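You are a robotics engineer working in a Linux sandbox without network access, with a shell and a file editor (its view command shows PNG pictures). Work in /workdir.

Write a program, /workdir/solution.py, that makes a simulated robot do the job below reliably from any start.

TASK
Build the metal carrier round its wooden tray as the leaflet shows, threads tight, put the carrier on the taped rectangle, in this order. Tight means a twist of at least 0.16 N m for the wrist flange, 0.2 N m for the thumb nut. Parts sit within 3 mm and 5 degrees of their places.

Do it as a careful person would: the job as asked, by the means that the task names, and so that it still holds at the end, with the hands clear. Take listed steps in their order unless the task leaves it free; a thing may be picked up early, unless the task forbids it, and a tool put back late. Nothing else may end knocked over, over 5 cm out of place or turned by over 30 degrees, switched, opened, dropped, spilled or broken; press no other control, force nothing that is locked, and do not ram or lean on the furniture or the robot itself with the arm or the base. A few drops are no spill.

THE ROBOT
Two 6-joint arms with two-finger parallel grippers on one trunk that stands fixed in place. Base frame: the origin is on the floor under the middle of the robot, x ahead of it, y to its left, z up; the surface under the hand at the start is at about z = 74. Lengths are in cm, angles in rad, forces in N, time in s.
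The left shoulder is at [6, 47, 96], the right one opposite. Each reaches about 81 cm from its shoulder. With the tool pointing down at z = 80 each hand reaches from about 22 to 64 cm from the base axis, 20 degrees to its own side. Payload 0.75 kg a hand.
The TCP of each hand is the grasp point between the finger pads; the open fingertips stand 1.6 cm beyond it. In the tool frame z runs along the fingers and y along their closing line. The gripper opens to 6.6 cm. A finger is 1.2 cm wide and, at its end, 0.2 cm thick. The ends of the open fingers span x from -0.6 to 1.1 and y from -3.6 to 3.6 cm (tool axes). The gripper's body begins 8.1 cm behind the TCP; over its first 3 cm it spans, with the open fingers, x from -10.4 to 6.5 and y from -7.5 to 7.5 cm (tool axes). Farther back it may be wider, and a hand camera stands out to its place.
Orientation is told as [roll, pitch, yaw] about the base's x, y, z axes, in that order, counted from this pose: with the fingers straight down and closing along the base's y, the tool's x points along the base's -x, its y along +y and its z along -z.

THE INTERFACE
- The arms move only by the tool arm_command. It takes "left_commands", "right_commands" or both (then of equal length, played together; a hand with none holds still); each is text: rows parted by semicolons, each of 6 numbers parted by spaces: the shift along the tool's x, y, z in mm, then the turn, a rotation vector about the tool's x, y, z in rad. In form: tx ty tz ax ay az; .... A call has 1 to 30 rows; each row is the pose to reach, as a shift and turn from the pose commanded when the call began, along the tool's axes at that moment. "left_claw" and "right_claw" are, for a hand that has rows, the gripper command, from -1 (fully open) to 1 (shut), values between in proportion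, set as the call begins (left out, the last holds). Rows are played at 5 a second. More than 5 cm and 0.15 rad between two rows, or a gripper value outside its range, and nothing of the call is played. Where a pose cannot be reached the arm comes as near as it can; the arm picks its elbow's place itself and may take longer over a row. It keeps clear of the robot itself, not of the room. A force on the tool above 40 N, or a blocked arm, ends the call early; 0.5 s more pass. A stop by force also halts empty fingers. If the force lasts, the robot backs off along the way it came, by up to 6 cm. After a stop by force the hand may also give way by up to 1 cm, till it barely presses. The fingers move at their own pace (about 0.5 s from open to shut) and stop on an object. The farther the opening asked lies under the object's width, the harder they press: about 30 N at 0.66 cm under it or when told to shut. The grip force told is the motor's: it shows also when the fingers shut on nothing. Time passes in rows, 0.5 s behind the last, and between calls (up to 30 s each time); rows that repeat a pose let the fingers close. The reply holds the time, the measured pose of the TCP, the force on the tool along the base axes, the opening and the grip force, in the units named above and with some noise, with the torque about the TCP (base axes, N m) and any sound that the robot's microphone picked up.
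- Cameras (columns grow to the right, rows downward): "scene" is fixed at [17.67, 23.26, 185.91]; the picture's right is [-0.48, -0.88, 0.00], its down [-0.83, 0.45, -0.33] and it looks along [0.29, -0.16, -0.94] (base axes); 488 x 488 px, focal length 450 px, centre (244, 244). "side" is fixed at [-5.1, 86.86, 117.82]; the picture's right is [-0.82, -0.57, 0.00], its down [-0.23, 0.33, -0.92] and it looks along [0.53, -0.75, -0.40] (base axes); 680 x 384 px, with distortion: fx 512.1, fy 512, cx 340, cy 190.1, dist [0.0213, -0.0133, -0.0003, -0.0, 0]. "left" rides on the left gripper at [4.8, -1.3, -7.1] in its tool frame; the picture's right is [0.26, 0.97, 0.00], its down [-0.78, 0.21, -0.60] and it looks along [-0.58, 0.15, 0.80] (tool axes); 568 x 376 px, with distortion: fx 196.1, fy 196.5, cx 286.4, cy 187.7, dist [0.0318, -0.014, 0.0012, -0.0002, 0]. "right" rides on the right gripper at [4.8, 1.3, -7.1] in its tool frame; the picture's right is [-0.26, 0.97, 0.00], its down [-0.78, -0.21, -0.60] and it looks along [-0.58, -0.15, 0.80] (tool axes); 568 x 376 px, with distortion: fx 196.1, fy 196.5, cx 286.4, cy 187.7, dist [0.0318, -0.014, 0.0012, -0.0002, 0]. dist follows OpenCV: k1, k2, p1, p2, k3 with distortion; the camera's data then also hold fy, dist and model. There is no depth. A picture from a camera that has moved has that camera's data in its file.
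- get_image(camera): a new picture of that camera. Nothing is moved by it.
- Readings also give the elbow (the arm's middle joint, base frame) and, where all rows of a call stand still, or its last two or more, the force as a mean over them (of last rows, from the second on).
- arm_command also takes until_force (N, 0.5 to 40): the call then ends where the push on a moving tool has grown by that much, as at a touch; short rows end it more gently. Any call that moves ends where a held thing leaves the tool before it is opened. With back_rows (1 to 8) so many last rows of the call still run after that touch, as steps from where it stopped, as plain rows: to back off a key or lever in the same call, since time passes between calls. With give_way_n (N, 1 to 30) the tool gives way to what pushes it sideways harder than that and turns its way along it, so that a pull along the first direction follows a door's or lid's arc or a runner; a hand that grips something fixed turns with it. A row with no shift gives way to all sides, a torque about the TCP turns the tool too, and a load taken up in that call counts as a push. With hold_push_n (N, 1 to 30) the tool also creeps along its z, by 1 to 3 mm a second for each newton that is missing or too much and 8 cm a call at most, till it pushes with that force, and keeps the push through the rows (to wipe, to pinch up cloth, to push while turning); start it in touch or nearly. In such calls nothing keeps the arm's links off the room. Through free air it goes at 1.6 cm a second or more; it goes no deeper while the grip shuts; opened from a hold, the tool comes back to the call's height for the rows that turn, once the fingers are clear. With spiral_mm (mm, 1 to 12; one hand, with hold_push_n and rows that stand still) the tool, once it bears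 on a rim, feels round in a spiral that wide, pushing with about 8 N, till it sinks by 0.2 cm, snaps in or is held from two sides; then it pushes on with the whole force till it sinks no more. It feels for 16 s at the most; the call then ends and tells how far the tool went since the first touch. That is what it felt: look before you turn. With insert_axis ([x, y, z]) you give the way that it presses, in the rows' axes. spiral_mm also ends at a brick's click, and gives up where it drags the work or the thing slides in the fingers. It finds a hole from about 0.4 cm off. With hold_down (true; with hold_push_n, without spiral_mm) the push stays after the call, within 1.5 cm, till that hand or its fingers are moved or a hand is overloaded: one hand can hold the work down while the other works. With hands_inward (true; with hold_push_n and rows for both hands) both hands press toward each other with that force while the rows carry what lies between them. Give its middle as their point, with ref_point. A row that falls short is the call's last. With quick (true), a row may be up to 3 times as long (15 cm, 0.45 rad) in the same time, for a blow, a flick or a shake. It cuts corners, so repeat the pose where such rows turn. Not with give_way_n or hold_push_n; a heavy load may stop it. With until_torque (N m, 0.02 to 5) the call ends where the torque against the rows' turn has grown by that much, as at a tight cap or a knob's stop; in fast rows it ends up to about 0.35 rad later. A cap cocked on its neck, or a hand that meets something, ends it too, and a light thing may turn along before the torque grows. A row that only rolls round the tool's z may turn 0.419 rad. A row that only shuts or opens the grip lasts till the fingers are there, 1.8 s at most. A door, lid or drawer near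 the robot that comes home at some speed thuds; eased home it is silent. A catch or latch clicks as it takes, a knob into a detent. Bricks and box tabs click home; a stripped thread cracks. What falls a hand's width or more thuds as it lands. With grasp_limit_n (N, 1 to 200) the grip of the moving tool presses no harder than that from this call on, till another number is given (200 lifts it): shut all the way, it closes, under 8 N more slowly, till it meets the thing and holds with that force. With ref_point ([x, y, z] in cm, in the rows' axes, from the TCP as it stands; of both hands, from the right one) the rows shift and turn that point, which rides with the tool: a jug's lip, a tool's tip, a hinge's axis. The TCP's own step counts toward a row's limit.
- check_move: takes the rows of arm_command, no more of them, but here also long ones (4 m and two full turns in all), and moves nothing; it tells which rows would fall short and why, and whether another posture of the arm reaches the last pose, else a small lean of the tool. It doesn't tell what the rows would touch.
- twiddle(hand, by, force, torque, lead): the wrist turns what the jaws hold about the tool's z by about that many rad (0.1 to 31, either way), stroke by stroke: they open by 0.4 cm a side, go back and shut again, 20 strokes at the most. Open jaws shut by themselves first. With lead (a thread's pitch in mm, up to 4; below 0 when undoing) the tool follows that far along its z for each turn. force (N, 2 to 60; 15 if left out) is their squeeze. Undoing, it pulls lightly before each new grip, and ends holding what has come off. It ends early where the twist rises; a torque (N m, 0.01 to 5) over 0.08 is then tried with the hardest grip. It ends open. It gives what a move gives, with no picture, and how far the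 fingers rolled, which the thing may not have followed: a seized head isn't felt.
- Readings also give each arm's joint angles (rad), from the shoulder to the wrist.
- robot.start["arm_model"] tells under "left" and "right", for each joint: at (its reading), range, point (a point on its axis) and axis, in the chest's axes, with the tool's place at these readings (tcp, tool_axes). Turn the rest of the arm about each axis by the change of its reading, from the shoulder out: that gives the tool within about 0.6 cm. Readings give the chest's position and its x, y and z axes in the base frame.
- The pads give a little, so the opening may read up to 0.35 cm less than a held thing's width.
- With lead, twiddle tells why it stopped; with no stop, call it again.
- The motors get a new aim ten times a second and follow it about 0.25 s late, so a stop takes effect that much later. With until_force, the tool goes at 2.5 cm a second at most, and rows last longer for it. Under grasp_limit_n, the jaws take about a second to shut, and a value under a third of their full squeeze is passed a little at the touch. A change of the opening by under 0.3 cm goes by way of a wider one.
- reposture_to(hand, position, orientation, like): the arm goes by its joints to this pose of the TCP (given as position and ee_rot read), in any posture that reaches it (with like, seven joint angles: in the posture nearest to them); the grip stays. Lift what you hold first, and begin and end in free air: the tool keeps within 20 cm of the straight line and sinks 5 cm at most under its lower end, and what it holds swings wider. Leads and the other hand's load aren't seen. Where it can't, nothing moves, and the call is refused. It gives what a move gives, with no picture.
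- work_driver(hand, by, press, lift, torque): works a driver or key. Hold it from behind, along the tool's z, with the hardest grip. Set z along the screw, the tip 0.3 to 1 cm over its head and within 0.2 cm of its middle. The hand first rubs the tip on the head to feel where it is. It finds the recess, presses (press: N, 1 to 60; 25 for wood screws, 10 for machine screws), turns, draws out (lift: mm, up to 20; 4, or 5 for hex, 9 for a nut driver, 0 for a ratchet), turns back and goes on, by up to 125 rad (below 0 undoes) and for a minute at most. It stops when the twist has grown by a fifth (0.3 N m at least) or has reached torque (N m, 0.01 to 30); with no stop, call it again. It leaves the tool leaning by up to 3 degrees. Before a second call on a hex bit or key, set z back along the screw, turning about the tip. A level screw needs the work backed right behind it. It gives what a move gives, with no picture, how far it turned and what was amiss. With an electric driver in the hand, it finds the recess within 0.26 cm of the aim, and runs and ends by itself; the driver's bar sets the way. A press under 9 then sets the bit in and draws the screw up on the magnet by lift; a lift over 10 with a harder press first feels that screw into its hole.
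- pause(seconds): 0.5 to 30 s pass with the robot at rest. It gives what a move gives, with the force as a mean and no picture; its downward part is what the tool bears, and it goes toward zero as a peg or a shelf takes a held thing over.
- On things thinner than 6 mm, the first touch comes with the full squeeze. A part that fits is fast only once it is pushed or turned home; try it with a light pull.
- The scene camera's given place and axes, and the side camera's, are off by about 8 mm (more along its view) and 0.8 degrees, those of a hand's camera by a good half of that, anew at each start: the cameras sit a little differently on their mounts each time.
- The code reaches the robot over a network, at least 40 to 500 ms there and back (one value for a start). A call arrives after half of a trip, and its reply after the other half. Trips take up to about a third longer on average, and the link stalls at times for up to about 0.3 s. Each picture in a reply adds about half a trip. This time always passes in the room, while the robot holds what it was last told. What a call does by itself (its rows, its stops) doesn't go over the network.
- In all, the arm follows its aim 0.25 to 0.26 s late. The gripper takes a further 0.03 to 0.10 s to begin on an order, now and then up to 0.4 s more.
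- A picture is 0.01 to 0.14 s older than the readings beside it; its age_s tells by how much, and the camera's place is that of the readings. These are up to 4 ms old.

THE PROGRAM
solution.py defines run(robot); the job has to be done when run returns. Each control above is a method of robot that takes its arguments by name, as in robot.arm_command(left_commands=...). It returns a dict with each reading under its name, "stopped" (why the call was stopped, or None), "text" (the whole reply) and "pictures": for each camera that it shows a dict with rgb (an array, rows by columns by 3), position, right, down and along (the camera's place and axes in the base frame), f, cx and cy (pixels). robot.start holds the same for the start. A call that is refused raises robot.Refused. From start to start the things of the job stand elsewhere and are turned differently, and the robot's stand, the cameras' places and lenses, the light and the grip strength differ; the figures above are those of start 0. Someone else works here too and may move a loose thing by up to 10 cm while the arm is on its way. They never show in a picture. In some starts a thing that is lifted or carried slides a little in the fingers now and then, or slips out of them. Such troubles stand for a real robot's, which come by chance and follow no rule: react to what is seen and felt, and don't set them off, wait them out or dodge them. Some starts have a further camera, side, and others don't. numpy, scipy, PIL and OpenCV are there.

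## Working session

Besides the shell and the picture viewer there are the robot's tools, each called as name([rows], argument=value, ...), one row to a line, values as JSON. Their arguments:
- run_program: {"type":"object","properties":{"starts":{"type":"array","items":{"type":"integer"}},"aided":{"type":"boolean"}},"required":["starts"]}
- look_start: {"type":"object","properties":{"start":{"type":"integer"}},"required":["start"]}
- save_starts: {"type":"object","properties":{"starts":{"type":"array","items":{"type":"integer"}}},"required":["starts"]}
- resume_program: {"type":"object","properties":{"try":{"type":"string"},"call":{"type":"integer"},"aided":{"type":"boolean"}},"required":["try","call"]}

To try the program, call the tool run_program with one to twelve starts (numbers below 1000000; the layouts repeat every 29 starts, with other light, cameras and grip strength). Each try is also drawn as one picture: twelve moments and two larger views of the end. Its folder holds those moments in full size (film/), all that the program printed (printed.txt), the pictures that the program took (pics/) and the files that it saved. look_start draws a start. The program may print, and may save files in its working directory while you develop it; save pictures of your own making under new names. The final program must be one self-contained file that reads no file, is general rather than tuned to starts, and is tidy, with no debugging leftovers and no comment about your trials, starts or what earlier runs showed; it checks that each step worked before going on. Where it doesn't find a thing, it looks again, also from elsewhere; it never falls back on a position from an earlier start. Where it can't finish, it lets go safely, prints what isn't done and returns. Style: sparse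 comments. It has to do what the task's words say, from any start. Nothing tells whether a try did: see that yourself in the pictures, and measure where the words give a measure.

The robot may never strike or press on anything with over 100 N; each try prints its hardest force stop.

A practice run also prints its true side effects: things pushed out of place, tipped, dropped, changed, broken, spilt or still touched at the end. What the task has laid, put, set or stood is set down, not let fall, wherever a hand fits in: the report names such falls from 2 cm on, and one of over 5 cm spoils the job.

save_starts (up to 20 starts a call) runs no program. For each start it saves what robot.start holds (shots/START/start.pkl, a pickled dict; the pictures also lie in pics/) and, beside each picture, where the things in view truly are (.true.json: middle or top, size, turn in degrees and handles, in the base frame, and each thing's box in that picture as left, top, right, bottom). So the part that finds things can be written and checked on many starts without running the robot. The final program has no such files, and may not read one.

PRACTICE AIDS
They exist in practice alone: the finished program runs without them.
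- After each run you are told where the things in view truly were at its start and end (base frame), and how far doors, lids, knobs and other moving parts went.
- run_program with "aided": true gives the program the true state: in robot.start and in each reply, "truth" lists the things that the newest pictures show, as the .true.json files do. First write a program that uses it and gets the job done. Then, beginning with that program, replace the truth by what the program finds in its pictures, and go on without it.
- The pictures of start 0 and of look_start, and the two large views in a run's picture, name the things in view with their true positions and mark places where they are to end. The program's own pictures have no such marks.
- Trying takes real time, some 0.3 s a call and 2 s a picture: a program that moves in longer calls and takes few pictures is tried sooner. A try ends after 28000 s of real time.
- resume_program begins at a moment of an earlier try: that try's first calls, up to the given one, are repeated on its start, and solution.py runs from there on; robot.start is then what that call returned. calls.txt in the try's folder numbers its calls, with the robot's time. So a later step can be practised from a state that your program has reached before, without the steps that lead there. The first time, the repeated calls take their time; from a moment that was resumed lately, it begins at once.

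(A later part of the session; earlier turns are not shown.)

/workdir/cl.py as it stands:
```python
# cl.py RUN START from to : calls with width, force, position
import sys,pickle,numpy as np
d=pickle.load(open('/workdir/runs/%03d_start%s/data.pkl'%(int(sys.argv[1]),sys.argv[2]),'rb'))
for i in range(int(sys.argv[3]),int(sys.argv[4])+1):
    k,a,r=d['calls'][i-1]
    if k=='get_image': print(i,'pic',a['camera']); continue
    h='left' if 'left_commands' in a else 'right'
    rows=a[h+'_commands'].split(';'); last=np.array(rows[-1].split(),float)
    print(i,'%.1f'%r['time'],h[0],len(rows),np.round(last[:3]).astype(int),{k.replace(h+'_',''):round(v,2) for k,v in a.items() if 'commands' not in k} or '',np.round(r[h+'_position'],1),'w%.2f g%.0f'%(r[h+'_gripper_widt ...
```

```bash
cd /workdir && cat src/e_world.py src/d_vision.py
```

```text
# ---------------------------------------------------------------- things and cameras

class Mark:
    """Where a thing stands on the table, for as long as nothing moves it."""
    LOOSE = spread(3, 3, 0.01, 0.001, 0.001, 0.3)

    def __init__(self, pose, shift=0.3, turn=0.03):
        self.first = self.pose = flat(*pose.p[:2], pose.yaw)
        self.cov = spread(shift, shift, 0.01, 0.001, 0.001, turn)


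class Thing:
    """A part. It stands on the table at its mark, or rides on its base (a hand or another thing) at rel.

    Home is where it ought to ride, and play the covariance of rel about that.
    """

    def __init__(self, name, shape, period, weight):
        self.name, self.shape, self.period, self.weight = name, shape, period, weight
        self.base = self.rel = self.home = self.mark = self.play = self.last = self.origin = None
        self.radius = norm(np.abs(shape.boxes).sum(1), axis=1).max() if len(shape.boxes) else 0.0

    @property
    def stack(self):
        """The things that it rides on, from the bottom up, and itself."""
        return (self.base.stack if isinstance(self.base, Thing) else []) + [self]

    @property
    def known(self):
        return bool(self.stack[0].mark or self.stack[0].base)

    @property
    def pose(self):
        return self.mark.pose if self.base is None else self.base.pose @ self.rel

    def put(self, pose):
        if self.base is None:
            self.mark.pose = pose
        else:
            self.rel = self.base.pose.inv @ pose

    def stand(self, pose, shift=0.3, turn=0.03):
        self.base, self.mark = None, Mark(pose, shift, turn)

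    def ride(self, base, rel, play):
        self.base, self.rel, self.home, self.play, self.mark = base, rel, rel, play, None

    def lose(self):
        self.last = self.pose.p
        self.base = self.mark = None

    def on(self, other):
        return other in self.stack or self.stack[0].base is other


class Eye:
    """The scene camera, with what is known of its errors: x[6:] nudges it."""
    DOUBT = vec(*[1e-3] * 6, 1.0, 1.0, 1.8, 0.012, 0.012, 0.012)

    def __init__(self, name, mount):
        self.name, self.mount, self.x, self.cov = name, mount, np.zeros(12), spread(*self.DOUBT)

    def angles_of(self, view):
        return np.zeros(6)

    def camera(self, q):
        """The camera's pose, and how each error nudges it."""
        return self.mount.nudged(self.x[6:]), np.c_[np.zeros((6, 6)), np.eye(6)]


class Sighting:
    """What one picture says of a mark, or of the fingers where there is none."""

    def __init__(self, view, mark, fit):
        self.eye, self.q, self.mark = view.eye, view.q, mark
        self.rel, self.weight = fit.verdict()

    def terms(self):
        """The miss, and its slopes by the eye's errors and by the mark's pose."""
        cam, J = self.eye.camera(self.q)
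        if self.mark is None:
            pose, J[:, :6] = chain(self.eye.name, self.q + self.eye.x[:6])[0], 0
        else:
            pose = self.mark.pose
        into = both(cam.R.T)
        return (cam.inv @ pose).minus(self.rel), -into @ lever(pose.p - cam.p) @ J, into


def adjust(eyes, sightings, rounds=2):
    """Finds the errors of arms and cameras, and the marks, that agree best with all sightings."""
    marks = list({id(s.mark): s.mark for s in sightings if s.mark}.values())
    ends = np.cumsum([0] + [12] * len(eyes) + [6] * len(marks))
    slot = {id(o): np.arange(a, b) for o, a, b in zip(eyes + marks, ends, ends[1:])}
    prior = 1 / np.concatenate([e.DOUBT ** 2 for e in eyes] + [np.diag(Mark.LOOSE)] * len(marks))
    for again in range(rounds):
        H = np.diag(prior)
        b = -prior * np.concatenate([e.x for e in eyes] + [m.pose.minus(m.first) for m in marks])
        for s in sightings:
            miss, J, by_mark = s.terms()
            at = slot[id(s.eye)]
            if s.mark:
                J, at = np.c_[J, by_mark], np.r_[at, slot[id(s.mark)]]
            s.miss = miss @ s.weight @ miss
            W = s.weight / (1 + s.miss / 15) if again or hasattr(s, "used") else s.weight
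            H[np.ix_(at, at)] += J.T @ W @ J
            b[at] -= J.T @ W @ miss
            s.used = True
        cov = np.linalg.inv(H)
        step = cov @ b
        for o in eyes + marks:
            at = slot[id(o)]
            o.cov = cov[np.ix_(at, at)]
            if o in eyes:
                o.x = o.x + step[at]
            else:
                o.pose = o.pose.nudged(step[at])


def reconcile(things, views, fits):
    """Puts things where their plays and the (view, thing, fit) triples agree best, in the frame of the last view."""
    slot = {o: slice(6 * i, 6 * i + 6) for i, o in enumerate(things + views)}
    terms = []

    def term(miss, weight, *parts):
        J = np.zeros((6, 6 * len(slot)))
        for o, part in parts:
            J[:, slot[o]] = part
        terms.append((J, miss, weight))

    for view in views:
        term(np.zeros(6), spread(*[2.5] * 3, *[100] * 3) * (1e6 if view is views[-1] else 1), (view, np.eye(6)))
    for t in things:
        if t.base is None:
            term(np.zeros(6), spread(6, 6, 12, 300, 300, 120), (t, np.eye(6)))
        else:
            base = [(t.base, -lever(t.pose.p - t.base.pose.p))] * (t.base in things)
            term(t.pose.minus(t.base.pose @ t.home), np.linalg.inv(turned(t.play, t.base.pose.R)), (t, np.eye(6)), *base)
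    for view, t, fit in fits:
        cam, (rel, weight) = view.eye.camera(view.q)[0], fit.verdict()
        term(t.pose.minus(cam @ rel), turned(weight, cam.R), (t, np.eye(6)), (view, -lever(t.pose.p - cam.p)))
    step = -np.linalg.solve(sum(J.T @ W @ J for J, _, W in terms), sum(J.T @ W @ miss for J, miss, W in terms))
    for t, pose in [(t, t.pose.nudged(step[slot[t]])) for t in things]:
        t.put(pose)
        if isinstance(t.base, Arm):
            t.home = t.rel


# ---------------------------------------------------------------- vision

def ramp(x, a, b):
    return np.clip((x - a) / (b - a), 0, 1)


class View:
    """A picture with its lens; its pose has x to the right, y down and z along the view."""

    def __init__(self, pic):
        self.rgb = np.asarray(pic["rgb"])
        u, _, vt = np.linalg.svd(np.c_[pic["right"], pic["down"], pic["along"]])
        self.told = self.pose = Pose(pic["position"], u @ vt)
        self.f = vec(pic["f"], pic.get("fy", pic["f"]))
        self.c = vec(pic["cx"], pic["cy"]) - 0.5
        self.dist = np.array(pic.get("dist", np.zeros(5)), float)
        self.size = vec(*self.rgb.shape[1::-1])
        self.smooth = cv2.GaussianBlur(self.rgb.astype(np.float32), (0, 0), 0.7)
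        r, g, b = cv2.split(self.smooth)
        total = r + g + b + 40
        self.feat = cv2.merge([np.sqrt(total / 3) / 5, 4 * (2 * g - r - b) / total, 2.5 * (r - b) / total])
        self.maps = {}

    def project(self, P):
        x, y = (P[..., i] / np.maximum(P[..., 2], 0.5) for i in (0, 1))
        k1, k2, p1, p2, _ = self.dist
        r2 = np.minimum(x * x + y * y, 3.5)
        k = 1 + k1 * r2 + k2 * r2 * r2
        return np.stack([x * k + 2 * p1 * x * y + p2 * (r2 + 2 * x * x),
                         y * k + p1 * (r2 + 2 * y * y) + 2 * p2 * x * y], -1) * self.f + self.c

    def inside(self, uv, border=3):
        return np.all((uv > border) & (uv < self.size - 1 - border), -1)

    def pick(self, maps, layer, uv, outside):
        at = np.clip(uv + 0.5, 0, self.size - 1).astype(int)
        return np.where(self.inside(uv, 0), maps[layer, at[..., 1], at[..., 0]], outside)

    def soften(self, name, size):
        """The maps of that name, each spread over so many pixels."""
        if (name, size) not in self.maps:
            disc = cv2.getStructuringElement(cv2.MORPH_ELLIPSE, (2 * int(size / 3) + 1,) * 2)
            self.maps[name, size] = np.array([cv2.GaussianBlur(cv2.dilate(m, disc), (0, 0), 0.35 * size)
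                                              for m in getattr(self, name)])
        return self.maps[name, size]

    def oriented(self):
        """For 12 directions, how much of an edge with that normal lies at each pixel."""
        gx, gy = (cv2.Sobel(self.feat, cv2.CV_32F, i, 1 - i, ksize=3) / 8 for i in (1, 0))
        xx, xy, yy = (sum(cv2.split(m)) for m in (gx * gx, gx * gy, gy * gy))
        length = np.hypot(xx - yy, 2 * xy) + 1e-9
        power, c, s = (xx + yy) / (xx + yy + 0.05 ** 2), (xx - yy) / length / 2, xy / length
        turns = np.arange(12, dtype=np.float32) * np.float32(PI / 6)
        return [power * np.square(np.square(np.square(0.5 + c * np.cos(a) + s * np.sin(a)))) for a in turns]

    def colours(self):
        """How much each pixel has of each colour, with the table's green as the white balance."""
        r, g, b = cv2.split(self.smooth + 5)
        u, v, light = np.log(r / g), np.log(b / g), (r + g + b) / 3
        green = (u + v < -0.28) & (np.abs(u - v) < 0.36) & (g > 55)
        level = 105.0
        if green.sum() > 2000:
            u, v, level = u - np.median(u[green]) - 0.25, v - np.median(v[green]) - 0.18, np.median(light[green])
        out = np.zeros((10,) + u.shape, np.float32)
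        out[TAPE] = ramp(-v, 0.4, 0.65) * ramp(u, 0.24, 0.14)
        fringe = ramp(-v, 0.15, 0.25) * ramp(u + 0.4 * v, -0.18, -0.26)
        out[DARK] = ramp(light / level, 0.8, 0.55)
        out[GROUND] = np.maximum(ramp(np.hypot(u + 0.25, v + 0.18), 0.19, 0.09), np.maximum(out[TAPE], fringe))
        out[RED] = ramp(u, 0.3, 0.55) * ramp(v, -0.5, -0.3)
        out[WARM] = ramp(u - v, 0.15, 0.4) * ramp(u, -0.04, 0.1) * (1 - out[RED])
        out[BLUE] = ramp(v - u, 0.2, 0.5)
        out[GREY] = ramp(np.hypot(u, v), 0.26, 0.14) * ramp(light / level, 0.5, 0.7)
        out[WHITE] = out[GREY] * ramp(light / level, 1.1, 1.4)
        out[BRASS] = np.max([out[WARM], out[TAPE], 0.8 * ramp(u, -0.16, -0.06) * ramp(light / level, 1.1, 1.4)], 0)
        out[OTHER] = 1 - out[GROUND]
        return out


def unhidden(view, pts, others):
    """Which points of the camera's frame are in the picture with nothing before them."""
    seen = (pts[:, 2] > 2) & view.inside(view.project(pts))
    for shape, rel, margin in others:
        back = rel.inv
        seen[seen] = ~shape.hides(back.p, back(pts[seen]), margin)
    return seen


def visible(view, shape, rel, others, px=4.0):
    """Place, direction and weight of the edge points that show of a shape at pose rel in the camera's frame."""
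    step = 0.1 * 1.5 ** round(np.log(max(px * max(norm(rel.p), 9) / view.f[0], 0.1) / 0.1) / np.log(1.5))
    E = shape.edges(rel.inv.p, round(step, 3))
    return E[unhidden(view, rel(E[:, :3]), [*others, (shape, rel, -0.02)])]


def normals(view, E, rel):
    P = rel(E[:, :3])
    uv = view.project(P)
    t = (view.project(P + 0.01 * E[:, 3:6] @ rel.R.T) - uv) / 0.01
    w = E[:, 6] * np.minimum(norm(t, axis=1) * P[:, 2] / view.f[0], 1)
    t = unit(t)
    return P, uv, np.c_[-t[:, 1], t[:, 0]], w


def slopes(view, P, n, origin):
    """How far each point moves along its normal in the picture as its body is nudged."""
    uv = view.project(P)
    g = np.stack([np.sum((view.project(P + 0.01 * e) - uv) * n, 1) / 0.01 for e in I3], 1)
    return np.c_[g, np.cross(P - origin, g)]


def matches(view, E, rel, sigma):
    """Soft matches to the picture's edges: residuals in pixels, weights, slopes, and the share matched."""
    P, uv, n, w = normals(view, E, rel)
    reach = int(2.5 * sigma + 2)
    s = np.arange(-reach, reach + 0.01, 0.5)
    at = uv[:, None, None] + s[:, None, None] * n[:, None, None] + vec(-1.5, 0, 1.5)[:, None] * (n[:, ::-1] * (1, -1))[:, None, None]
    at = at.reshape(len(E), -1, 2).astype(np.float32)
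    F = cv2.remap(view.feat, at, None, cv2.INTER_LINEAR, borderMode=cv2.BORDER_REPLICATE)
    F = F.reshape(len(E), len(s), 3, 3).mean(2)
    g = norm(F[:, 2:] - F[:, :-2], axis=2)
    a, b, c = g[:, :-2], g[:, 1:-1], g[:, 2:]
    peak = (b >= a) & (b > c)
    off = s[2:-2] + 0.25 * np.where(peak, (a - c) / np.minimum(a - 2 * b + c, -1e-9), 0)
    p = peak * b ** 2 / (b ** 2 + 0.05 ** 2) * (0.5 + np.minimum(b, 0.4) / 0.8) * np.exp(-0.5 * (off / sigma) ** 2)
    total = p.sum(1)
    share = w @ np.minimum(p.max(1) / 0.5, 1) / (w.sum() + 1e-9)
    return (p * off).sum(1) / (total + 1e-9), w * total / (total + 0.12), slopes(view, P, n, rel.p), share


def tint(view, spots, rels, maps=None):
    """How well the colours of the picture suit the spots, for each of the poses."""
    if not len(spots):
        return np.full(rels.p.shape[:-1], 0.5)
    maps = view.colours if maps is None else maps
    return view.pick(maps, spots[:, 3].astype(int), view.project(rels(spots[:, :3])), 0.4) @ spots[:, 4] / spots[:, 4].sum()


def peaks(points, scores, apart, count):
    """Indices of the best scores that lie apart from each other."""
    out, scores = [], scores.copy()
    while len(out) < count and scores.max() > -np.inf:
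        out.append(scores.argmax())
        scores[np.abs(points - points[out[-1]]).max(1) < apart] = -np.inf
    return out


def rough_poses(view, E, spots, rel, root):
    """Searches the poses that root allows, from coarse to fine; gives the best few, in units of root."""
    E = E[::1 + len(E) // 140]
    P, _, n, w = normals(view, E, rel)
    J = slopes(view, P, n, rel.p) @ root
    power, axes = np.linalg.eigh(2 * J.T @ (J * w[:, None]) / w.sum())
    scale = np.sqrt(np.maximum(power, 1e-6))
    layer = np.round(np.arctan2(n[:, 1], n[:, 0]) * 12 / PI).astype(int) % 12
    kept, reach = np.zeros((1, 6)), 2.6 * scale
    for size, count in ((12, 14), (6, 8), (3, 3)):
        steps = np.floor(reach / size + 0.4)
        if size > 3 and len(kept) * np.prod(2 * np.floor(2 * reach / size + 0.4) + 1) < 5000:
            continue
        stride = size * max(1.0, (len(kept) * np.prod(2 * steps + 1) / 12000) ** 0.3)
        near = grid(*(stride * np.arange(-k, k + 1) for k in np.floor(reach / stride + 0.4)))
        tried = (kept[:, None] + near).reshape(-1, 6)
        Z = (tried / scale) @ axes.T
        rels = rel.nudged(Z @ root.T)
        score = view.pick(view.soften("oriented", size), layer, view.project(rels(E[:, :3])), 0.2) @ w / w.sum()
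        score += 0.4 * tint(view, spots, rels) - 0.006 * (Z * Z).sum(1)
        kept, reach = tried[peaks(tried, score, 1.5 * size, count)], np.minimum(reach, 0.6 * stride)
    return (kept / scale) @ axes.T


class Fit:
    """The pose of a shape in the camera's frame, fitted to the picture from a guess with a covariance."""

    def __init__(self, view, shape, guess, cov, others=()):
        self.rel, self.share, self.tint, self.seen, self.part, self.score = guess, 0.0, 0.0, 0.0, 0.0, -1.0
        E = visible(view, shape, guess, others, 5.0)
        if E[:, 6].sum() < 3:
            return
        root = np.linalg.cholesky(cov)
        spots = shape.spots[unhidden(view, guess(shape.spots[:, :3]), others)]
        tries = [self.refine(view, shape, guess, root, z, others, spots, (2.5, 2, 1.5))
                 for z in rough_poses(view, E, spots, guess, root)]
        z = max(tries, key=lambda t: t[0])[1]
        self.score, z = self.refine(view, shape, guess, root, z, others, spots, (1.2, 1, 1))
        self.off = norm(z)
        E = shape.edges(self.rel.inv.p, 0.506)
        E = E[~shape.hides(self.rel.inv.p, E[:, :3], -0.02)]
        self.part = E[unhidden(view, self.rel(E[:, :3]), others), 6].sum() / (E[:, 6].sum() + 1e-9)

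    def refine(self, view, shape, guess, root, z, others, spots, sigmas):
        self.rel = guess.nudged(root @ z)
        E = visible(view, shape, self.rel, others, 3.5)
        self.seen = E[:, 6].sum()
        if self.seen < 3:
            return -1.0, z
        for sigma in sigmas:
            r, w, J, self.share = matches(view, E, self.rel, sigma)
            w = w * 0.6 / sigma ** 2
            self.info, self.pull = J.T @ (J * w[:, None]), J.T @ (w * r)
            self.at = self.rel
            z = z + np.linalg.solve(root.T @ self.info @ root + np.eye(6), root.T @ self.pull - z)
            self.rel = guess.nudged(root @ z)
        self.tint = float(tint(view, spots, self.rel))
        return self.share + 0.4 * self.tint - 0.006 * z @ z, z

    def verdict(self):
        """The pose by the picture alone, and its weight."""
        rel = self.at.nudged(np.linalg.solve(self.info + spread(0.5, 0.5, 0.5, 8, 8, 8), self.pull))
        noise = lever(rel.p) @ spread(*[0.03] * 3, *[0.0012] * 3) @ lever(rel.p).T
        noise += spread(0.02, 0.02, 0.003 * norm(rel.p), *[0.003] * 3)
        return rel, np.linalg.solve(np.eye(6) + self.info @ noise, self.info)
```

```bash
cd /workdir && cat lg.sh; cat dv/e8.py; cat dv/log.py | head -120; cat vw.py | head -60
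```

```text
#!/bin/bash
# lg.sh RUN START [level] [from call] [to call]
f=runs/$(printf %03d $((10#$1)))_start$2/log.txt; pat='\] \*'; [ "$3" = 2 ] && pat='\] (\*|  [a-z<])'; [ "$3" = 3 ] && pat='\]'
grep -E "^\[[0-9]+ .*$pat" $f | grep -vE "> stops so far[^|]*$" | awk -v a=${4:-0} -v b=${5:-99999} '{n=substr($1,2)+0; if(n>=a&&n<=b)print}' | sed -E 's/ +/ /g; s/\[ /[/g; s/ \]/]/g; s/74\.0[01] //g; s/ t0\.[0-2]\)/)/g; s/fit pic //' | cut -c1-${W:-190}
def rec(B,trouble,f=Job.recover):
    D.cpu+=1
    if D.cpu>12 or D.t>2700: say('* TROUBLE',trouble); raise RuntimeError('stop')
    f(B,trouble)
Job.recover=rec
def main(robot):
    B=Job(robot); D.B=B
    try: play_steps(B); B.withdraw(); say('* END',B.undone)
    finally: snap(B)
# ---- event log and snapshots
def loc(thing):
    """truth of the thing nearest to the belief, in the true carrier's frame"""
    key={'tray':'tray','plate':'plate','head':'head'}.get(thing.name,thing.name)
    L=tr(key); C=tr('carrier')
    if not L: return 'T?'
    ref=thing.pose.p if thing.known else thing.last
    t=min(L,key=lambda t:norm(np.array(t.get('centre',t.get('top')))-ref)); c=np.array(t.get('centre',t.get('top')))
    if not C: return 'T%s y%s t%s'%(c,t.get('yaw'),t.get('tilt'))
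    C=C[0]; F=flat(*C['centre'][:2],np.radians(C['yaw']))@Pose((0,.7,0))
    return 'T%s y%.0f t%s'%(np.round(F.inv(c),2),(t.get('yaw',0)-C['yaw']+180)%360-180,t.get('tilt'))
def mm(m): return '[%s|%s]'%(' '.join('%.2f'%v for v in m[:3]),' '.join('%.1f'%v for v in np.degrees(m[3:])))
def ff(a): return 'w%.2f F%s'%(a.width,np.round(a.reply[a.name+'_force']))
@wrapm(Hands,'take')
def _(f,B,arm,thing,grip,*a,**k):
    say('* take',arm.name,thing.name,fmt(thing.pose),'lean%.0f skew%.0f cost%.1f'%(np.degrees(np.arcsin(grip.held.R[2,0])),np.degrees(grip.skew),grip.cost))
    r=f(B,arm,thing,grip,*a,**k); say('  taken',ff(arm),'inhand',mm(thing.rel.minus(grip.held.inv)) if thing.period and thing.name!='cartridge' else np.round(thing.rel(grip.held(grip.pad))-grip.pad,2),loc(thing)); return r
@wrapm(Hands,'set_down')
def _(f,B,arm,target,*a,**k):
    t=B.holding(arm); r=f(B,arm,target,*a,**k); say('* set_down',t.name,fmt(target),'->',fmt(t.pose)); return r
@wrapm(Mover,'drag')
def _(f,B,path,*a,**k):
    s=B.carrier.pose; r=f(B,path,*a,**k); say('* drag',fmt(s),'for',fmt(path[-1]),'->',fmt(B.carrier.pose),[(t['centre'],t['yaw']) for t in tr('carrier')]); return r
@wrapm(Job,'sight')
def _(f,B,arm,thing,seat):
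    r=f(B,arm,thing,seat); say('  sight',thing.name,mm(seat.miss(thing)),ff(arm),loc(thing)); return r
@wrapm(Job,'align')
def _(f,B,arm,thing,seat):
    r=f(B,arm,thing,seat); say('  aligned',mm(seat.miss(thing))); return r
@wrapm(Job,'lower')
def _(f,B,arm,thing,seat,goal):
    say('  dipped',mm(seat.miss(thing)),ff(arm),loc(thing)); n=D.n; r=f(B,arm,thing,seat,goal); say('  lower',r,'calls',D.n-n,mm(seat.miss(thing)),ff(arm),loc(thing)); return r
@wrapm(Job,'feel')
def _(f,B,arm,thing,seat):
    a=seat.miss(thing); f(B,arm,thing,seat); say('  feel',mm(a),'->',mm(seat.miss(thing)),ff(arm))
@wrapm(Job,'watch')
def _(f,B,arm,thing):
    f(B,arm,thing); o=B.other(arm); d=o.pose(o.mount.p)-thing.pose.p; say('  watch',len(B.witness),'dist %.0f'%norm(d),np.round(unit(d)@thing.pose.R,2))
@wrapm(Job,'install')
def _(f,B,things,seat,*a):
    r=f(B,things,seat,*a); say('* installed',seat.thing.name,mm(seat.miss(seat.thing)),loc(seat.thing)); return r
@wrapm(Job,'recover')
def _(f,B,trouble):
    tb=traceback.extract_tb(trouble.__traceback__)
    say('* TROUBLE',trouble,'<'.join(x.name for x in tb[::-1] if x.name not in('_','<lambda>'))[:90]); snap(B); return f(B,trouble)
@wrapm(Arm,'settle')
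def _(f,a,goal,*x,**k):
    n=D.n; r=f(a,goal,*x,**k); say('   settle',r,D.n-n,mm(a.pose.minus(goal))); return r
class Pk(pickle.Pickler):
    def persistent_id(s,o):
        if isinstance(o,Proxy): return 'robot'
        if isinstance(o,type) and globals().get(o.__name__) is o and o.__module__==__name__: return o.__name__
def snap(B):
    for a in B.arms: a.reply={k:v for k,v in a.reply.items() if k not in('pictures','arm_model')}
    with open('snap%04d.pkl'%D.n,'wb') as f: Pk(f).dump(B)
def unsnap(path,robot):
    class Un(pickle.Unpickler):
        def persistent_load(s,p): return robot if p=='robot' else globals()[p]
    B=Un(open(path,'rb')).load(); D.B=B; D.n=int(path[-8:-4])
    for a in B.arms: a.__dict__.setdefault('load',0.0)
    N=Job(robot) if 0 else None
    return B
def reseat(B):
    """new Seat objects for an old snapshot"""
    N=copy.copy(B); init=Mover.__init__; Mover.__init__=lambda s,r:None; Job.__init__(N,None); Mover.__init__=init; N.builder=B.builder
    al=lambda J:[J.tray_seat,*J.grooves,*J.slots,J.head_seat,*J.rods,J.stud,*J.nipples]
    for a,b in zip(al(B),al(N)): b.thing=a.thing
    D.B=N; return N
def which(robot):
    import glob
    for f in glob.glob('/workdir/shots/*/pics/000_scene.json'):
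        import json
        if norm(np.array(json.load(open(f))['position'])-robot.start['pictures']['scene']['position'])<.02: return int(f.split('/')[3])
def play_steps(B,first=0,last=99):
    for i,(name,step) in enumerate(B.steps()):
        if first<=i<=last:
            say('* STEP',i,name); i and snap(B); step()
def hd():
    h=tr('head'); return 'H%.1f t%s'%(h[0]['centre'][2]-74,h[0]['tilt']) if h else ''
def st(arm,tag):
    B=D.B; t=min([s.thing for s in B.rods+[B.stud] if s.thing],key=lambda t:norm(t.pose.p-arm.pose.p))
    say('  ',tag,'tw %.2f'%arm.twist,'spun %.2f'%arm.spun,'w%.2f'%arm.width,loc(t),hd())
@wrapm(Arm,'roll')
def _(f,a,angle,*x,**k):
    r=f(a,angle,*x,**k)
    if angle>-1: st(a,'roll %.2f %s'%(angle,'' if r else 'STOP'))
    return r
@wrapm(Job,'wrench')
def _(f,B,seat):
    r=f(B,seat); say('* wrench',seat.thing.name,'%.2f %s'%r,loc(seat.thing),hd()); return r
@wrapm(Job,'screw')
def _(f,B,seat,*a):
    r=f(B,seat,*a); say('* screwed',seat.thing.name,a,mm(seat.miss(seat.thing)),loc(seat.thing),hd()); return r
@wrapm(Job,'click')
def _(f,B,arm,seat):
    t=B.holding(arm); r=f(B,arm,seat); say('* click',r,ff(arm),loc(t)); return r
# vw.py RUN:START:pic[,pic..][:r|a|c] ... [s=scale] [c=cols]   r raw, a all believed things, default = fits; add z to crop to the last fit
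from ba import *
def show(spec,s):
    run,st,pics,*mode=spec.split(':'); mode=(mode or [''])[0]; d=loadrun('%03d_start%s'%(int(run),st)); out=[]
    for i in map(int,pics.split(',')):
        v=view_of(d,i); S=v.p['state']
        fits={f['i']:f for f in v.p['fits']}
        items=[(SH(S[j][0]),Pose(*f['rel'])) for j,f in fits.items()]
        if 'a' in mode: items=[(SH(n),v.cam.inv@Pose(*T)) for n,T in S if T is not None]
        if 'l' in mode: items=items[-1:]
        crop=None
        if 'z' in mode:
            sh,rel=items[-1]; uv=v.project(rel(visible(v,sh,rel,v.fing)[:,:3])); a=np.maximum(uv.min(0)-25,0).astype(int); b=(uv.max(0)+25).astype(int); crop=(*a,*b)
        out.append(lab(draw(v,[] if 'r' in mode else items,s,crop,v.fing,col=(255,255,0),gam=.75),'%s p%d'%(st,i)))
    return out
if __name__=='__main__':
    o=dict(a.split('=') for a in sys.argv[1:] if '=' in a)
    ims=[i for a in sys.argv[1:] if '=' not in a for i in show(a,int(o.get('s',1)))]
    mont(ims,int(o.get('c',min(len(ims),3 if o.get('s','1')=='1' else 2))))
```

```bash
cd /workdir && for s in 16 10; do echo "== $s"; W=200 ./lg.sh 15 $s 1 | tail -32; done
```

```text
== 16
[0 0s p0] * STEP 0 finding the parts
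[67 134s p29] * STEP 1 room for the tray
[67 134s p29] * STEP 2 the tray
[67 134s p29] * take left tray (36.93 15.89 y93.5) lean30 skew0 cost2.1
[102 191s p41] * installed tray [-0.03 0.12 -0.11|-0.1 -0.1 0.3] T[-0.05 0.2 1.5] y0 t0
[102 191s p41] * STEP 3 room for building
[123 240s p47] * drag (39.56 -15.87 y-92.7) for (35.00 15.00 y-107.9) -> (35.05 14.56 73.99 y-108.1) [([34.0, 14.7, 82.9], -109.0)]
[123 240s p47] * STEP 4 the cartridges
[123 240s p47] * take left cartridge (35.71 40.73 75.37 y-99.8) lean0 skew0 cost0.0
[152 290s p53] * installed cartridge [0.07 0.18 -0.02|0.0 -0.1 0.3] T[0.12 -6.58 1.7] y93 t91
[152 290s p53] * take left cartridge (42.59 39.63 75.37 y-99.4) lean0 skew0 cost0.0
[165 316s p55] * TROUBLE the cartridge has slipped out check_hold<go<travel<bring<lodge<install<persist
[178 340s p60] * take left cartridge (39.32 40.26 75.38 y-99.1) lean0 skew0 cost0.0
[203 385s p66] * installed cartridge [0.02 -0.13 0.03|-0.0 0.2 0.2] T[0.15 -3.29 1.7] y-87 t91
[203 385s p66] * take left cartridge (29.11 41.83 75.37 y-99.3) lean-15 skew0 cost0.3
[232 433s p72] * installed cartridge [-0.13 0.19 0.01|-0.0 0.3 0.4] T[-0.07 0.12 1.7] y93 t91
[232 433s p72] * take left cartridge (32.48 41.28 75.37 y-99.2) lean0 skew0 cost0.1
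[258 481s p78] * installed cartridge [-0.12 -0.06 0.07|0.0 0.5 -0.7] T[-0.01 3.32 1.7] y-84 t91
[258 481s p78] * TROUBLE the cartridge cannot be brought to its place fetch<install<persist
[258 481s p78] * TROUBLE the cartridge cannot be brought to its place fetch<install<persist
[258 481s p78] * TROUBLE the cartridge cannot be brought to its place fetch<install<persist
[258 481s p78] * TROUBLE the cartridge cannot be brought to its place fetch<install<persist
[258 481s p78] * TROUBLE the cartridge cannot be brought to its place fetch<install<persist
== 10
[366 676s p122] * take left cartridge (30.38 40.04 75.37 y-92.6) lean-15 skew0 cost0.2
[393 727s p128] * installed cartridge [0.15 -0.33 -0.00|0.0 0.3 -0.5] T[0.1 -0.5 1.7] y93 t91
[393 727s p128] * take left cartridge (43.95 39.43 75.38 y-92.6) lean0 skew0 cost0.0
[416 762s p134] * installed cartridge [-0.48 -0.02 0.34|-0.0 -0.7 -0.0] T[0.06 3.3 1.7] y-87 t91
[416 762s p134] * take left cartridge (33.78 39.90 75.38 y-92.6) lean0 skew0 cost0.0
[444 803s p140] * installed cartridge [-0.39 -0.26 0.20|0.0 0.6 -0.8] T[-0.19 6.7 1.7] y92 t91
[444 803s p140] * STEP 5 the side plates
[444 803s p140] * take left plate (54.46 30.66 75.00 y168.8) lean-15 skew0 cost0.9
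[478 853s p152] * installed plate [0.01 0.01 -0.07|0.0 0.1 -0.1] T[-8.05 0. 7.9] y0 t0
[478 853s p152] * take left plate (59.34 29.69 75.00 y168.8) lean-30 skew0 cost4.5
[510 904s p164] * installed plate [-0.02 -0.00 0.04|0.0 1.6 0.0] T[8.27 -0.01 7.9] y0 t2
[510 904s p164] * STEP 6 the head
[510 904s p164] * take right head (62.09 -39.15 y158.0) lean15 skew0 cost0.2
[530 946s p168] * set_down head (36.50 -6.50 y-30.0) -> (36.56 -6.42 y-29.8 t0.4)
[530 946s p168] * take left head (36.56 -6.42 y-29.8 t0.4) lean15 skew0 cost1.5
[543 976s p170] * TROUBLE the left arm is held up go<travel<bring<lodge<install<persist
[789 1324s p226] * installed head [0.03 -0.02 0.13|-0.0 0.6 0.0] T[-0.11 -0.04 17.7] y0 t0
[789 1324s p226] * STEP 7 the thumb nuts
[789 1324s p226] * take left nut (50.92 39.81 y-30.1) lean0 skew0 cost0.0
[863 1451s p236] * installed nut [-0.04 0.04 0.57|0.0 0.4 -0.0] T[-9.69 0.05 17.5] y136 t0
[902 1522s p241] * screwed nut (0.17,) [0.00 -0.00 0.17|0.0 0.0 0.0] T[-9.64 -0. 17.1] y31 t0 H17.7 t0
[902 1522s p241] * take left nut (49.22 29.32 y120.3) lean0 skew0 cost0.0
[929 1564s p247] * installed nut [0.01 0.06 0.55|0.7 0.1 -0.0] T[9.81 -0.06 17.5] y131 t0
[979 1667s p254] * screwed nut (-1.0,) [0.00 0.00 0.00|0.0 0.0 0.0] T[9.71 0.05 16.9] y97 t0 H17.8 t1
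[988 1685s p255] * TROUBLE the fingers do not get round the nut come_to<poise<screw<persist
[1022 1745s p258] * screwed nut () [0.00 0.00 0.00|-0.0 0.0 0.0] T[-9.71 0.11 16.9] y37 t0 H17.7 t0
[1052 1795s p259] * wrench nut 0.24 False T[-9.74 -0.03 16.9] y-33 t0 H17.7 t0
[1072 1829s p260] * wrench nut 0.32 True T[-9.72 -0.06 16.9] y-49 t0 H17.7 t0
[1086 1853s p262] * wrench nut 0.34 True T[9.75 0.02 16.9] y97 t0 H17.7 t0
[1087 1853s p263] * STEP 8 the flange
[1087 1853s p263] * take left flange (74.48 32.80 y0.4) lean41 skew0 cost2.5
[1099 1875s p265] * TROUBLE the flange has slipped out check_hold<go<travel<set_down<carry<relay<<genexpr><fetch<install<persist
```

```bash
cd /workdir && W=220 ./lg.sh 15 16 3 163 179; W=200 ./lg.sh 15 10 3 528 600 | grep -v settle | head -70; python cl.py 15 10 536 546
```

```text
[164 313s p55] 54 left cartridge sh0.91 ti0.85 pa0.88 off1.2 d [0.05 -0.14 -0.08] [-0. 0. -0.1]
[164 313s p55] 54 left cartridge sh0.92 ti0.85 pa0.88 off1.4 d [0.05 -0.13 0.52] [0. -0. -0.1]
[164 313s p55] taken w1.81 F[-2. 0. -9.] inhand [-0.07 0.04 0.18] T[-26.12 -0.7 5.2] y101 t91
[165 316s p55] <arm_command> stopped in row 10 (left hand): the held thing left the tool; the commanded pose is now the measured one
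[165 316s p55] * TROUBLE the cartridge has slipped out check_hold<go<travel<bring<lodge<install<persist
[168 319s p56] 55 left cartridge sh0.74 ti0.73 pa0.61 off1.9 d [0.29 -0.21 0.37] [-1.8 0.2 -2.9]
[168 319s p56] 55 left cartridge sh0.92 ti0.86 pa0.56 off2.6 d [0.03 -1.93 0.09] [-2.1 0.3 0.3]
[168 319s p56] 55 left cartridge sh0.81 ti0.00 pa0.37 off1.1 d [0.21 -0.06 -0.25] [-0. -0. 0.6]
[168 319s p56] 55 left cartridge sh0.49 ti0.00 pa0.44 off2.6 d [0.21 -0. -0.27] [-2.5 0.4 -6.6]
[168 319s p56] 55 left cartridge sh0.00 ti0.00 pa0.00 off0.0 d [0. -0. 0.] [-0. -0. 0.]
[168 319s p56] 55 left cartridge sh0.00 ti0.00 pa0.00 off0.0 d [0. -0. 0.] [-0. -0. -0.]
[168 319s p56] 55 left cartridge sh0.86 ti0.50 pa0.25 off1.3 d [-0.27 -0.94 0.24] [1.5 -0.5 0.3]
[168 319s p56] 55 left cartridge sh0.56 ti0.50 pa0.34 off2.4 d [0.26 0.07 0.09] [-1.3 0.4 6.2]
[168 319s p56] 55 left cartridge sh0.75 ti1.00 pa0.77 off2.1 d [0.4 1.61 -0.33] [-0. 0. -1.5]
[168 319s p56] 55 left cartridge sh0.68 ti1.00 pa0.92 off1.9 d [0.05 0.97 0.45] [-1.2 0.4 -0.6]
[168 319s p56] 55 left cartridge sh0.56 ti1.00 pa0.46 off1.4 d [-0.21 -0.08 -0.05] [1.5 -0.5 -3.]
[168 319s p56] 55 left cartridge sh0.80 ti1.00 pa0.30 off2.0 d [0.14 1.07 -0.55] [1.7 -0.5 0.9]
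[168 319s p56] hunt 55 cartridge (21.44 -75.96 75.15 y-0.7 t0.9) {}
[171 328s p57] 56 right cartridge sh0.01 ti0.00 pa1.00 off0.5 d [-0.02 -0.06 0.03] [0. -0.2 -0.6]
[171 328s p57] 56 right cartridge sh0.03 ti0.03 pa0.72 off2.1 d [-1.75 0.79 -0.64] [0.1 -1.8 -4.9]
[173 331s p58] 57 right cartridge sh0.02 ti0.00 pa1.00 off1.0 d [0.03 0.2 -0.08] [0. 0.1 0.4]
[173 331s p58] 57 right cartridge sh0.02 ti0.00 pa0.76 off1.9 d [1.59 -0.59 -0.14] [0.1 -2.3 -7.6]
[176 336s p59] 58 left cartridge sh0.70 ti0.46 pa1.00 off2.3 d [0.4 -0.52 0.36] [1. -0.2 -1.]
[176 336s p59] 58 left cartridge sh0.97 ti0.65 pa1.00 off2.7 d [-0.05 -2.11 0.16] [0.3 -0.1 -0.4]
[176 336s p59] 58 left cartridge sh0.56 ti0.00 pa1.00 off1.3 d [0.04 0.24 0.53] [-0.4 0.1 -1.3]
[176 336s p59] 58 left cartridge sh0.57 ti0.00 pa1.00 off1.7 d [0.17 0.08 0.32] [1.8 -0.3 3.8]
[176 336s p59] 58 left cartridge sh0.00 ti0.00 pa0.00 off0.0 d [0. -0. 0.] [-0. -0. 0.]
[176 336s p59] 58 left cartridge sh0.00 ti0.00 pa0.00 off0.0 d [0. -0. 0.] [-0. 0. 0.]
[176 336s p59] 58 left cartridge sh0.00 ti0.00 pa0.00 off0.0 d [0. -0. 0.] [-0. 0. 0.]
[176 336s p59] 58 left cartridge sh0.00 ti0.00 pa0.00 off0.0 d [0. -0. 0.] [-0. 0. 0.]
[176 336s p59] 58 left cartridge sh0.60 ti1.00 pa0.19 off2.3 d [0.58 1.73 -0.31] [0.3 -0.1 -2.3]
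[176 336s p59] 58 left cartridge sh0.57 ti1.00 pa0.34 off1.7 d [0.54 0.91 0.32] [1. -0.4 -1.]
[176 336s p59] 58 left cartridge sh0.85 ti1.00 pa0.19 off1.5 d [-0.2 0.11 -0.51] [-1. 0.3 1.]
[176 336s p59] 58 left cartridge sh0.78 ti1.00 pa0.44 off2.7 d [0.17 -0.55 0.93] [2. -0.7 -2.5]
[176 336s p59] hunt 58 cartridge (51.00 35.38 75.34 y77.4 t0.7) {}
[178 340s p60] 59 left cartridge sh0.90 ti0.97 pa0.35 off1.5 d [0.33 -0.04 0.16] [0.1 -0.1 -0.1]
[178 340s p60] 58 left pad sh0.96 ti0.77 pa0.73 off0.8 d [0.03 0.06 -0.05] [0. 0. -0.1]
[178 340s p60] 58 left cartridge sh0.79 ti0.87 pa0.44 off1.0 d [-0.27 -0.07 -0.23] [-0.2 0.1 0.3]
[178 340s p60] 59 left pad sh0.94 ti0.71 pa0.45 off0.5 d [0.06 0.07 0.02] [0. 0. 0.2]
[178 340s p60] 59 left cartridge sh0.96 ti1.00 pa0.30 off1.0 d [0.28 0.09 0.16] [0.1 -0. 0.2]
[178 340s p60] * take left cartridge (39.32 40.26 75.38 y-99.1) lean0 skew0 cost0.0
[530 946s p168] 167 right head sh0.83 ti0.93 pa0.88 off1.6 d [-0.05 0.03 0.] [-0.2 -0.1 0.]
[530 946s p168] * set_down head (36.50 -6.50 y-30.0) -> (36.56 -6.42 y-29.8 t0.4)
[530 946s p168] * take left head (36.56 -6.42 y-29.8 t0.4) lean15 skew0 cost1.5
[535 962s p169] 168 left head sh0.89 ti0.98 pa0.87 off2.1 d [0.19 0.05 0.05] [0.2 0.2 0.1]
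[540 971s p170] 169 left head sh0.87 ti0.79 pa0.73 off1.5 d [-0.2 0.17 0.03] [0. -0.2 -0.1]
[540 971s p170] 169 left head sh0.86 ti0.79 pa0.73 off1.4 d [-0.2 0.17 0.63] [0.1 -0.2 -0.1]
[540 971s p170] taken w3.74 F[-1. 1. -12.] inhand [-0.25 -0.03 -0.12|0.1 0.2 0.3] T[-17.92 -9.89 5.9] y-83 t0
[541 973s p170] <arm_command> stops so far: 1, the hardest at 40 N | stopped in row 4 (left hand): the force on the tool passed its limit at 40 N (the readings are from after the stop); the commanded 
[542 974s p170] <arm_command> stops so far: 2, the hardest at 40 N | stopped in row 5 (left hand): the force on the tool passed its limit at 40 N (the readings are from after the stop); the commanded 
[543 976s p170] <arm_command> stops so far: 3, the hardest at 40 N | stopped in row 6 (left hand): the force on the tool passed its limit at 40 N (the readings are from after the stop); the commanded 
[543 976s p170] * TROUBLE the left arm is held up go<travel<bring<lodge<install<persist
[544 978s p170] <arm_command> stops so far: 4, the hardest at 40 N | stopped in row 6 (left hand): the force on the tool passed its limit at 40 N (the readings are from after the stop); the commanded 
[545 980s p170] <arm_command> stops so far: 5, the hardest at 40 N | stopped in row 9 (left hand): the arm was blocked; the commanded pose is now the measured one
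[550 1003s p170] watch 1 dist 28 [-0.64 -0.5 0.58]
[552 1003s p172] 170 right carrier sh0.86 ti0.85 pa0.31 off0.4 d [0.01 0.1 0.] [0. -0. 0.]
[552 1003s p172] 170 right head sh0.84 ti0.69 pa0.71 off1.1 d [0.1 0.05 -0.04] [0.9 -0.2 -0.5]
[552 1003s p172] 170 right head sh0.84 ti0.69 pa0.71 off1.4 d [0.09 0.09 0.52] [0.9 -0.2 -0.5]
[552 1003s p172] 171 left carrier sh0.98 ti0.50 pa0.04 off0.3 d [-0.05 -0.02 0.] [0. 0. 0.2]
[552 1003s p172] 171 left head sh0.87 ti0.83 pa0.73 off1.3 d [-0.13 -0.06 0.04] [-0.7 0.2 0.5]
[552 1003s p172] 171 left head sh0.86 ti0.84 pa0.74 off1.4 d [-0.13 -0.06 0.62] [-0.6 0.6 0.4]
[552 1003s p172] sight head [0.20 -0.25 5.53|-1.1 0.6 -0.2] w3.74 F[14. -17. -0.] T[0.29 -0.24 23.2] y0 t1
[555 1006s p174] 172 right carrier sh0.85 ti0.88 pa0.29 off0.4 d [0.07 0.06 0.] [0. -0. -0.1]
[555 1006s p174] 172 right head sh0.84 ti0.68 pa0.65 off0.6 d [0.04 0.04 -0.07] [0.2 0.1 -0.2]
[555 1006s p174] 172 right head sh0.84 ti0.68 pa0.65 off1.0 d [0.03 0.08 0.49] [0.3 0.2 -0.2]
[555 1006s p174] 173 left carrier sh0.97 ti0.50 pa0.04 off0.1 d [-0.01 -0.02 -0.] [0. 0. 0.1]
[555 1006s p174] 173 left head sh0.87 ti0.78 pa0.73 off0.7 d [-0.06 -0.03 0.08] [-0.2 -0.1 0.3]
[555 1006s p174] 173 left head sh0.87 ti0.79 pa0.73 off1.3 d [-0.06 -0.04 0.67] [-0.3 -0.1 0.3]
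[555 1006s p174] sight head [0.08 -0.22 4.15|-1.5 1.0 0.1] w3.74 F[2. -2. 3.] T[0.15 -0.22 21.8] y0 t2
[558 1008s p176] 174 right carrier sh0.88 ti0.87 pa0.29 off0.2 d [-0.01 0.04 -0.] [0. -0. 0.]
[558 1008s p176] 174 right head sh0.83 ti0.70 pa0.64 off0.9 d [0.05 0.04 -0.12] [0.4 0.1 -0.3]
[558 1008s p176] 174 right head sh0.84 ti0.70 pa0.64 off0.9 d [0.03 0.08 0.41] [0.2 0.2 -0.2]
[558 1008s p176] 175 left carrier sh0.97 ti0.50 pa0.04 off0.0 d [0. -0. 0.] [0. 0. -0.]
[558 1008s p176] 175 left head sh0.86 ti0.78 pa0.73 off0.9 d [-0.06 -0.04 0.12] [-0.4 -0.1 0.3]
[558 1008s p176] 175 left head sh0.86 ti0.79 pa0.73 off1.4 d [-0.06 -0.04 0.72] [-0.4 -0. 0.3]
[558 1008s p176] sight head [0.03 -0.22 4.20|-1.3 0.6 0.1] w3.74 F[-12. 15. -7.] T[0.07 -0.28 21.8] y1 t1
[561 1010s p178] 176 right carrier sh0.88 ti0.87 pa0.29 off0.2 d [0. 0.03 -0.] [0. -0. -0.1]
[561 1010s p178] 176 right head sh0.86 ti0.69 pa0.63 off0.9 d [0.04 0.04 -0.12] [0.5 0.1 -0.2]
[561 1010s p178] 176 right head sh0.87 ti0.71 pa0.63 off0.9 d [0.03 0.08 0.42] [0.4 0.2 -0.2]
[561 1010s p178] 177 left carrier sh0.99 ti0.50 pa0.04 off0.1 d [0.01 0.02 0.] [0. 0. 0.]
[561 1010s p178] 177 left head sh0.86 ti0.78 pa0.73 off0.9 d [-0.04 -0.04 0.13] [-0.5 -0.1 0.2]
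[561 1010s p178] 177 left head sh0.86 ti0.79 pa0.73 off1.5 d [-0.04 -0.04 0.72] [-0.5 -0.1 0.2]
[561 1010s p178] sight head [0.04 -0.17 4.12|-1.0 0.5 -0.2] w3.74 F[3. -2. 0.] T[0.01 -0.2 21.7] y0 t1
[562 1013s p178] aligned [-0.09 0.06 3.99|-0.8 0.3 -0.1]
[574 1023s p180] 178 right carrier sh0.87 ti0.88 pa0.28 off0.2 d [0.03 -0.03 -0.01] [0. -0. -0.1]
[574 1023s p180] 178 right head sh0.82 ti0.69 pa0.60 off0.7 d [0.07 0.02 -0.07] [0.2 -0. -0.1]
[574 1023s p180] 178 right head sh0.82 ti0.69 pa0.60 off0.9 d [0.06 0.07 0.46] [0.2 -0. -0.1]
[574 1023s p180] 179 left carrier sh0.98 ti0.50 pa0.04 off0.1 d [-0.02 -0.01 -0.] [0. 0. 0.1]
[574 1023s p180] 179 left head sh0.87 ti0.78 pa0.73 off0.9 d [-0.07 -0.02 0.08] [-0.2 -0.1 0.2]
[574 1023s p180] 179 left head sh0.86 ti0.79 pa0.73 off1.4 d [-0.07 -0.01 0.69] [-0.2 -0.1 0.2]
[574 1023s p180] sight head [0.10 -0.24 3.52|-1.4 0.4 0.2] w3.74 F[-5. 6. -4.] T[0.15 -0.22 21.2] y0 t1
[574 1023s p180] aligned [0.10 -0.24 3.52|-1.4 0.4 0.2]
[586 1035s p182] 180 right carrier sh0.86 ti0.88 pa0.28 off0.2 d [0.05 0.01 0.] [0. -0. -0.]
[586 1035s p182] 180 right head sh0.81 ti0.68 pa0.60 off0.7 d [0.05 -0.01 -0.06] [0.3 -0. -0.1]
[586 1035s p182] 180 right head sh0.81 ti0.70 pa0.60 off1.0 d [0.04 0.03 0.48] [0.1 0.1 -0.1]
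[586 1035s p182] 181 left carrier sh0.98 ti0.50 pa0.04 off0.1 d [-0.01 -0.01 -0.] [0. 0. 0.1]
[586 1035s p182] 181 left head sh0.87 ti0.78 pa0.73 off0.7 d [-0.05 0.01 0.07] [-0.3 0.1 0.1]
[586 1035s p182] 181 left head sh0.76 ti0.74 pa0.74 off1.2 d [-0.11 -0.08 0.6] [0. 0.3 0.2]
[586 1035s p182] sight head [0.08 -0.25 3.56|-1.0 0.5 -0.2] w3.74 F[-7. 7. -4.] T[0.07 -0.28 21.2] y0 t1
[586 1035s p182] aligned [0.08 -0.25 3.56|-1.0 0.5 -0.2]
[597 1049s p182] dipped [-0.07 -0.08 2.79|-0.3 0.5 0.0] w3.74 F[-8. 10. -3.] T[0.07 -0.28 20.4] y0 t1
536 964.2 l 3 [ 7 -2  6]  [36.5 -4.8 79.6] w5.26 g0 [-10  20   3]  
537 966.5 l 8 [-7 -1 31]  [36.6 -4.9 76.4] w5.26 g0 [-10  20   4]  
538 968.1 l 5 [  3   2 -11] {'grasp_limit_n': 200, 'claw': 1.0} [36.6 -4.9 76.4] w3.74 g33 [-1  4 -3]  
539 971.0 l 11 [ 18  11 -62]  [36.6 -5.  80. ] w3.74 g33 [ -1   1 -12]  
540 pic left
541 972.9 l 24 [ -27 -180 -174]  [35.5 -4.5 79.8] w3.74 g33 [ 3 -7 -2] stopped in row 4 (left hand): the force on the tool passed its limit a 
542 974.5 l 30 [ -15 -175 -203]  [35.3 -4.  80.1] w3.74 g32 [-7 11 -1] stopped in row 5 (left hand): the force on the tool passed its limit a 
543 976.1 l 30 [ -42    4 -196]  [35.  -4.  80.4] w3.74 g33 [-12  21  -3] stopped in row 6 (left hand): the force on the tool passed its limit a 
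544 977.9 l 25 [  -4 -185 -191]  [35.8 -2.4 80.6] w3.74 g33 [-5 10 -2] stopped in row 6 (left hand): the force on the tool passed its limit a 
545 980.4 l 30 [  17 -115 -216]  [35.6 -2.5 84.2] w3.74 g33 [ 5 -8  0] stopped in row 9 (left hand): the arm was blocked; the commanded pose  
546 987.1 l 30 [ -58   -8 -191]  [2.930e+01 1.000e-01 1.003e+02] w3.74 g34 [ 2 -3 -9]  
```

```bash
cd /workdir && ls runs/015_start10/ runs/015_start10/film; python vw.py 15:10:168,169:a 15:16:55,58,59:a s=1 c=2; grep -n "^54[0-6]" runs/015_start10/calls.txt | cut -c1-600
```

```text
runs/015_start10/:
calls.txt
data.pkl
film
film.png
log.txt
pics
printed.txt
snap0106.pkl
snap0130.pkl
snap0192.pkl
snap0232.pkl
snap0286.pkl
snap0444.pkl
snap0510.pkl
snap0543.pkl
snap0789.pkl
snap0988.pkl
snap1087.pkl
snap1099.pkl
snap1201.pkl
solution.py

runs/015_start10/film:
00_0s.png
01_80s.png
02_148s.png
03_273s.png
04_464s.png
05_607s.png
06_752s.png
07_1039s.png
08_1428s.png
09_1764s.png
10_1896s.png
11_2065s.png
540:540 971.1 s get_image
541:541 972.9 s arm_command
542:542 974.5 s arm_command
543:543 976.1 s arm_command
544:544 977.9 s arm_command
545:545 980.4 s arm_command
546:546 987.1 s arm_command
```

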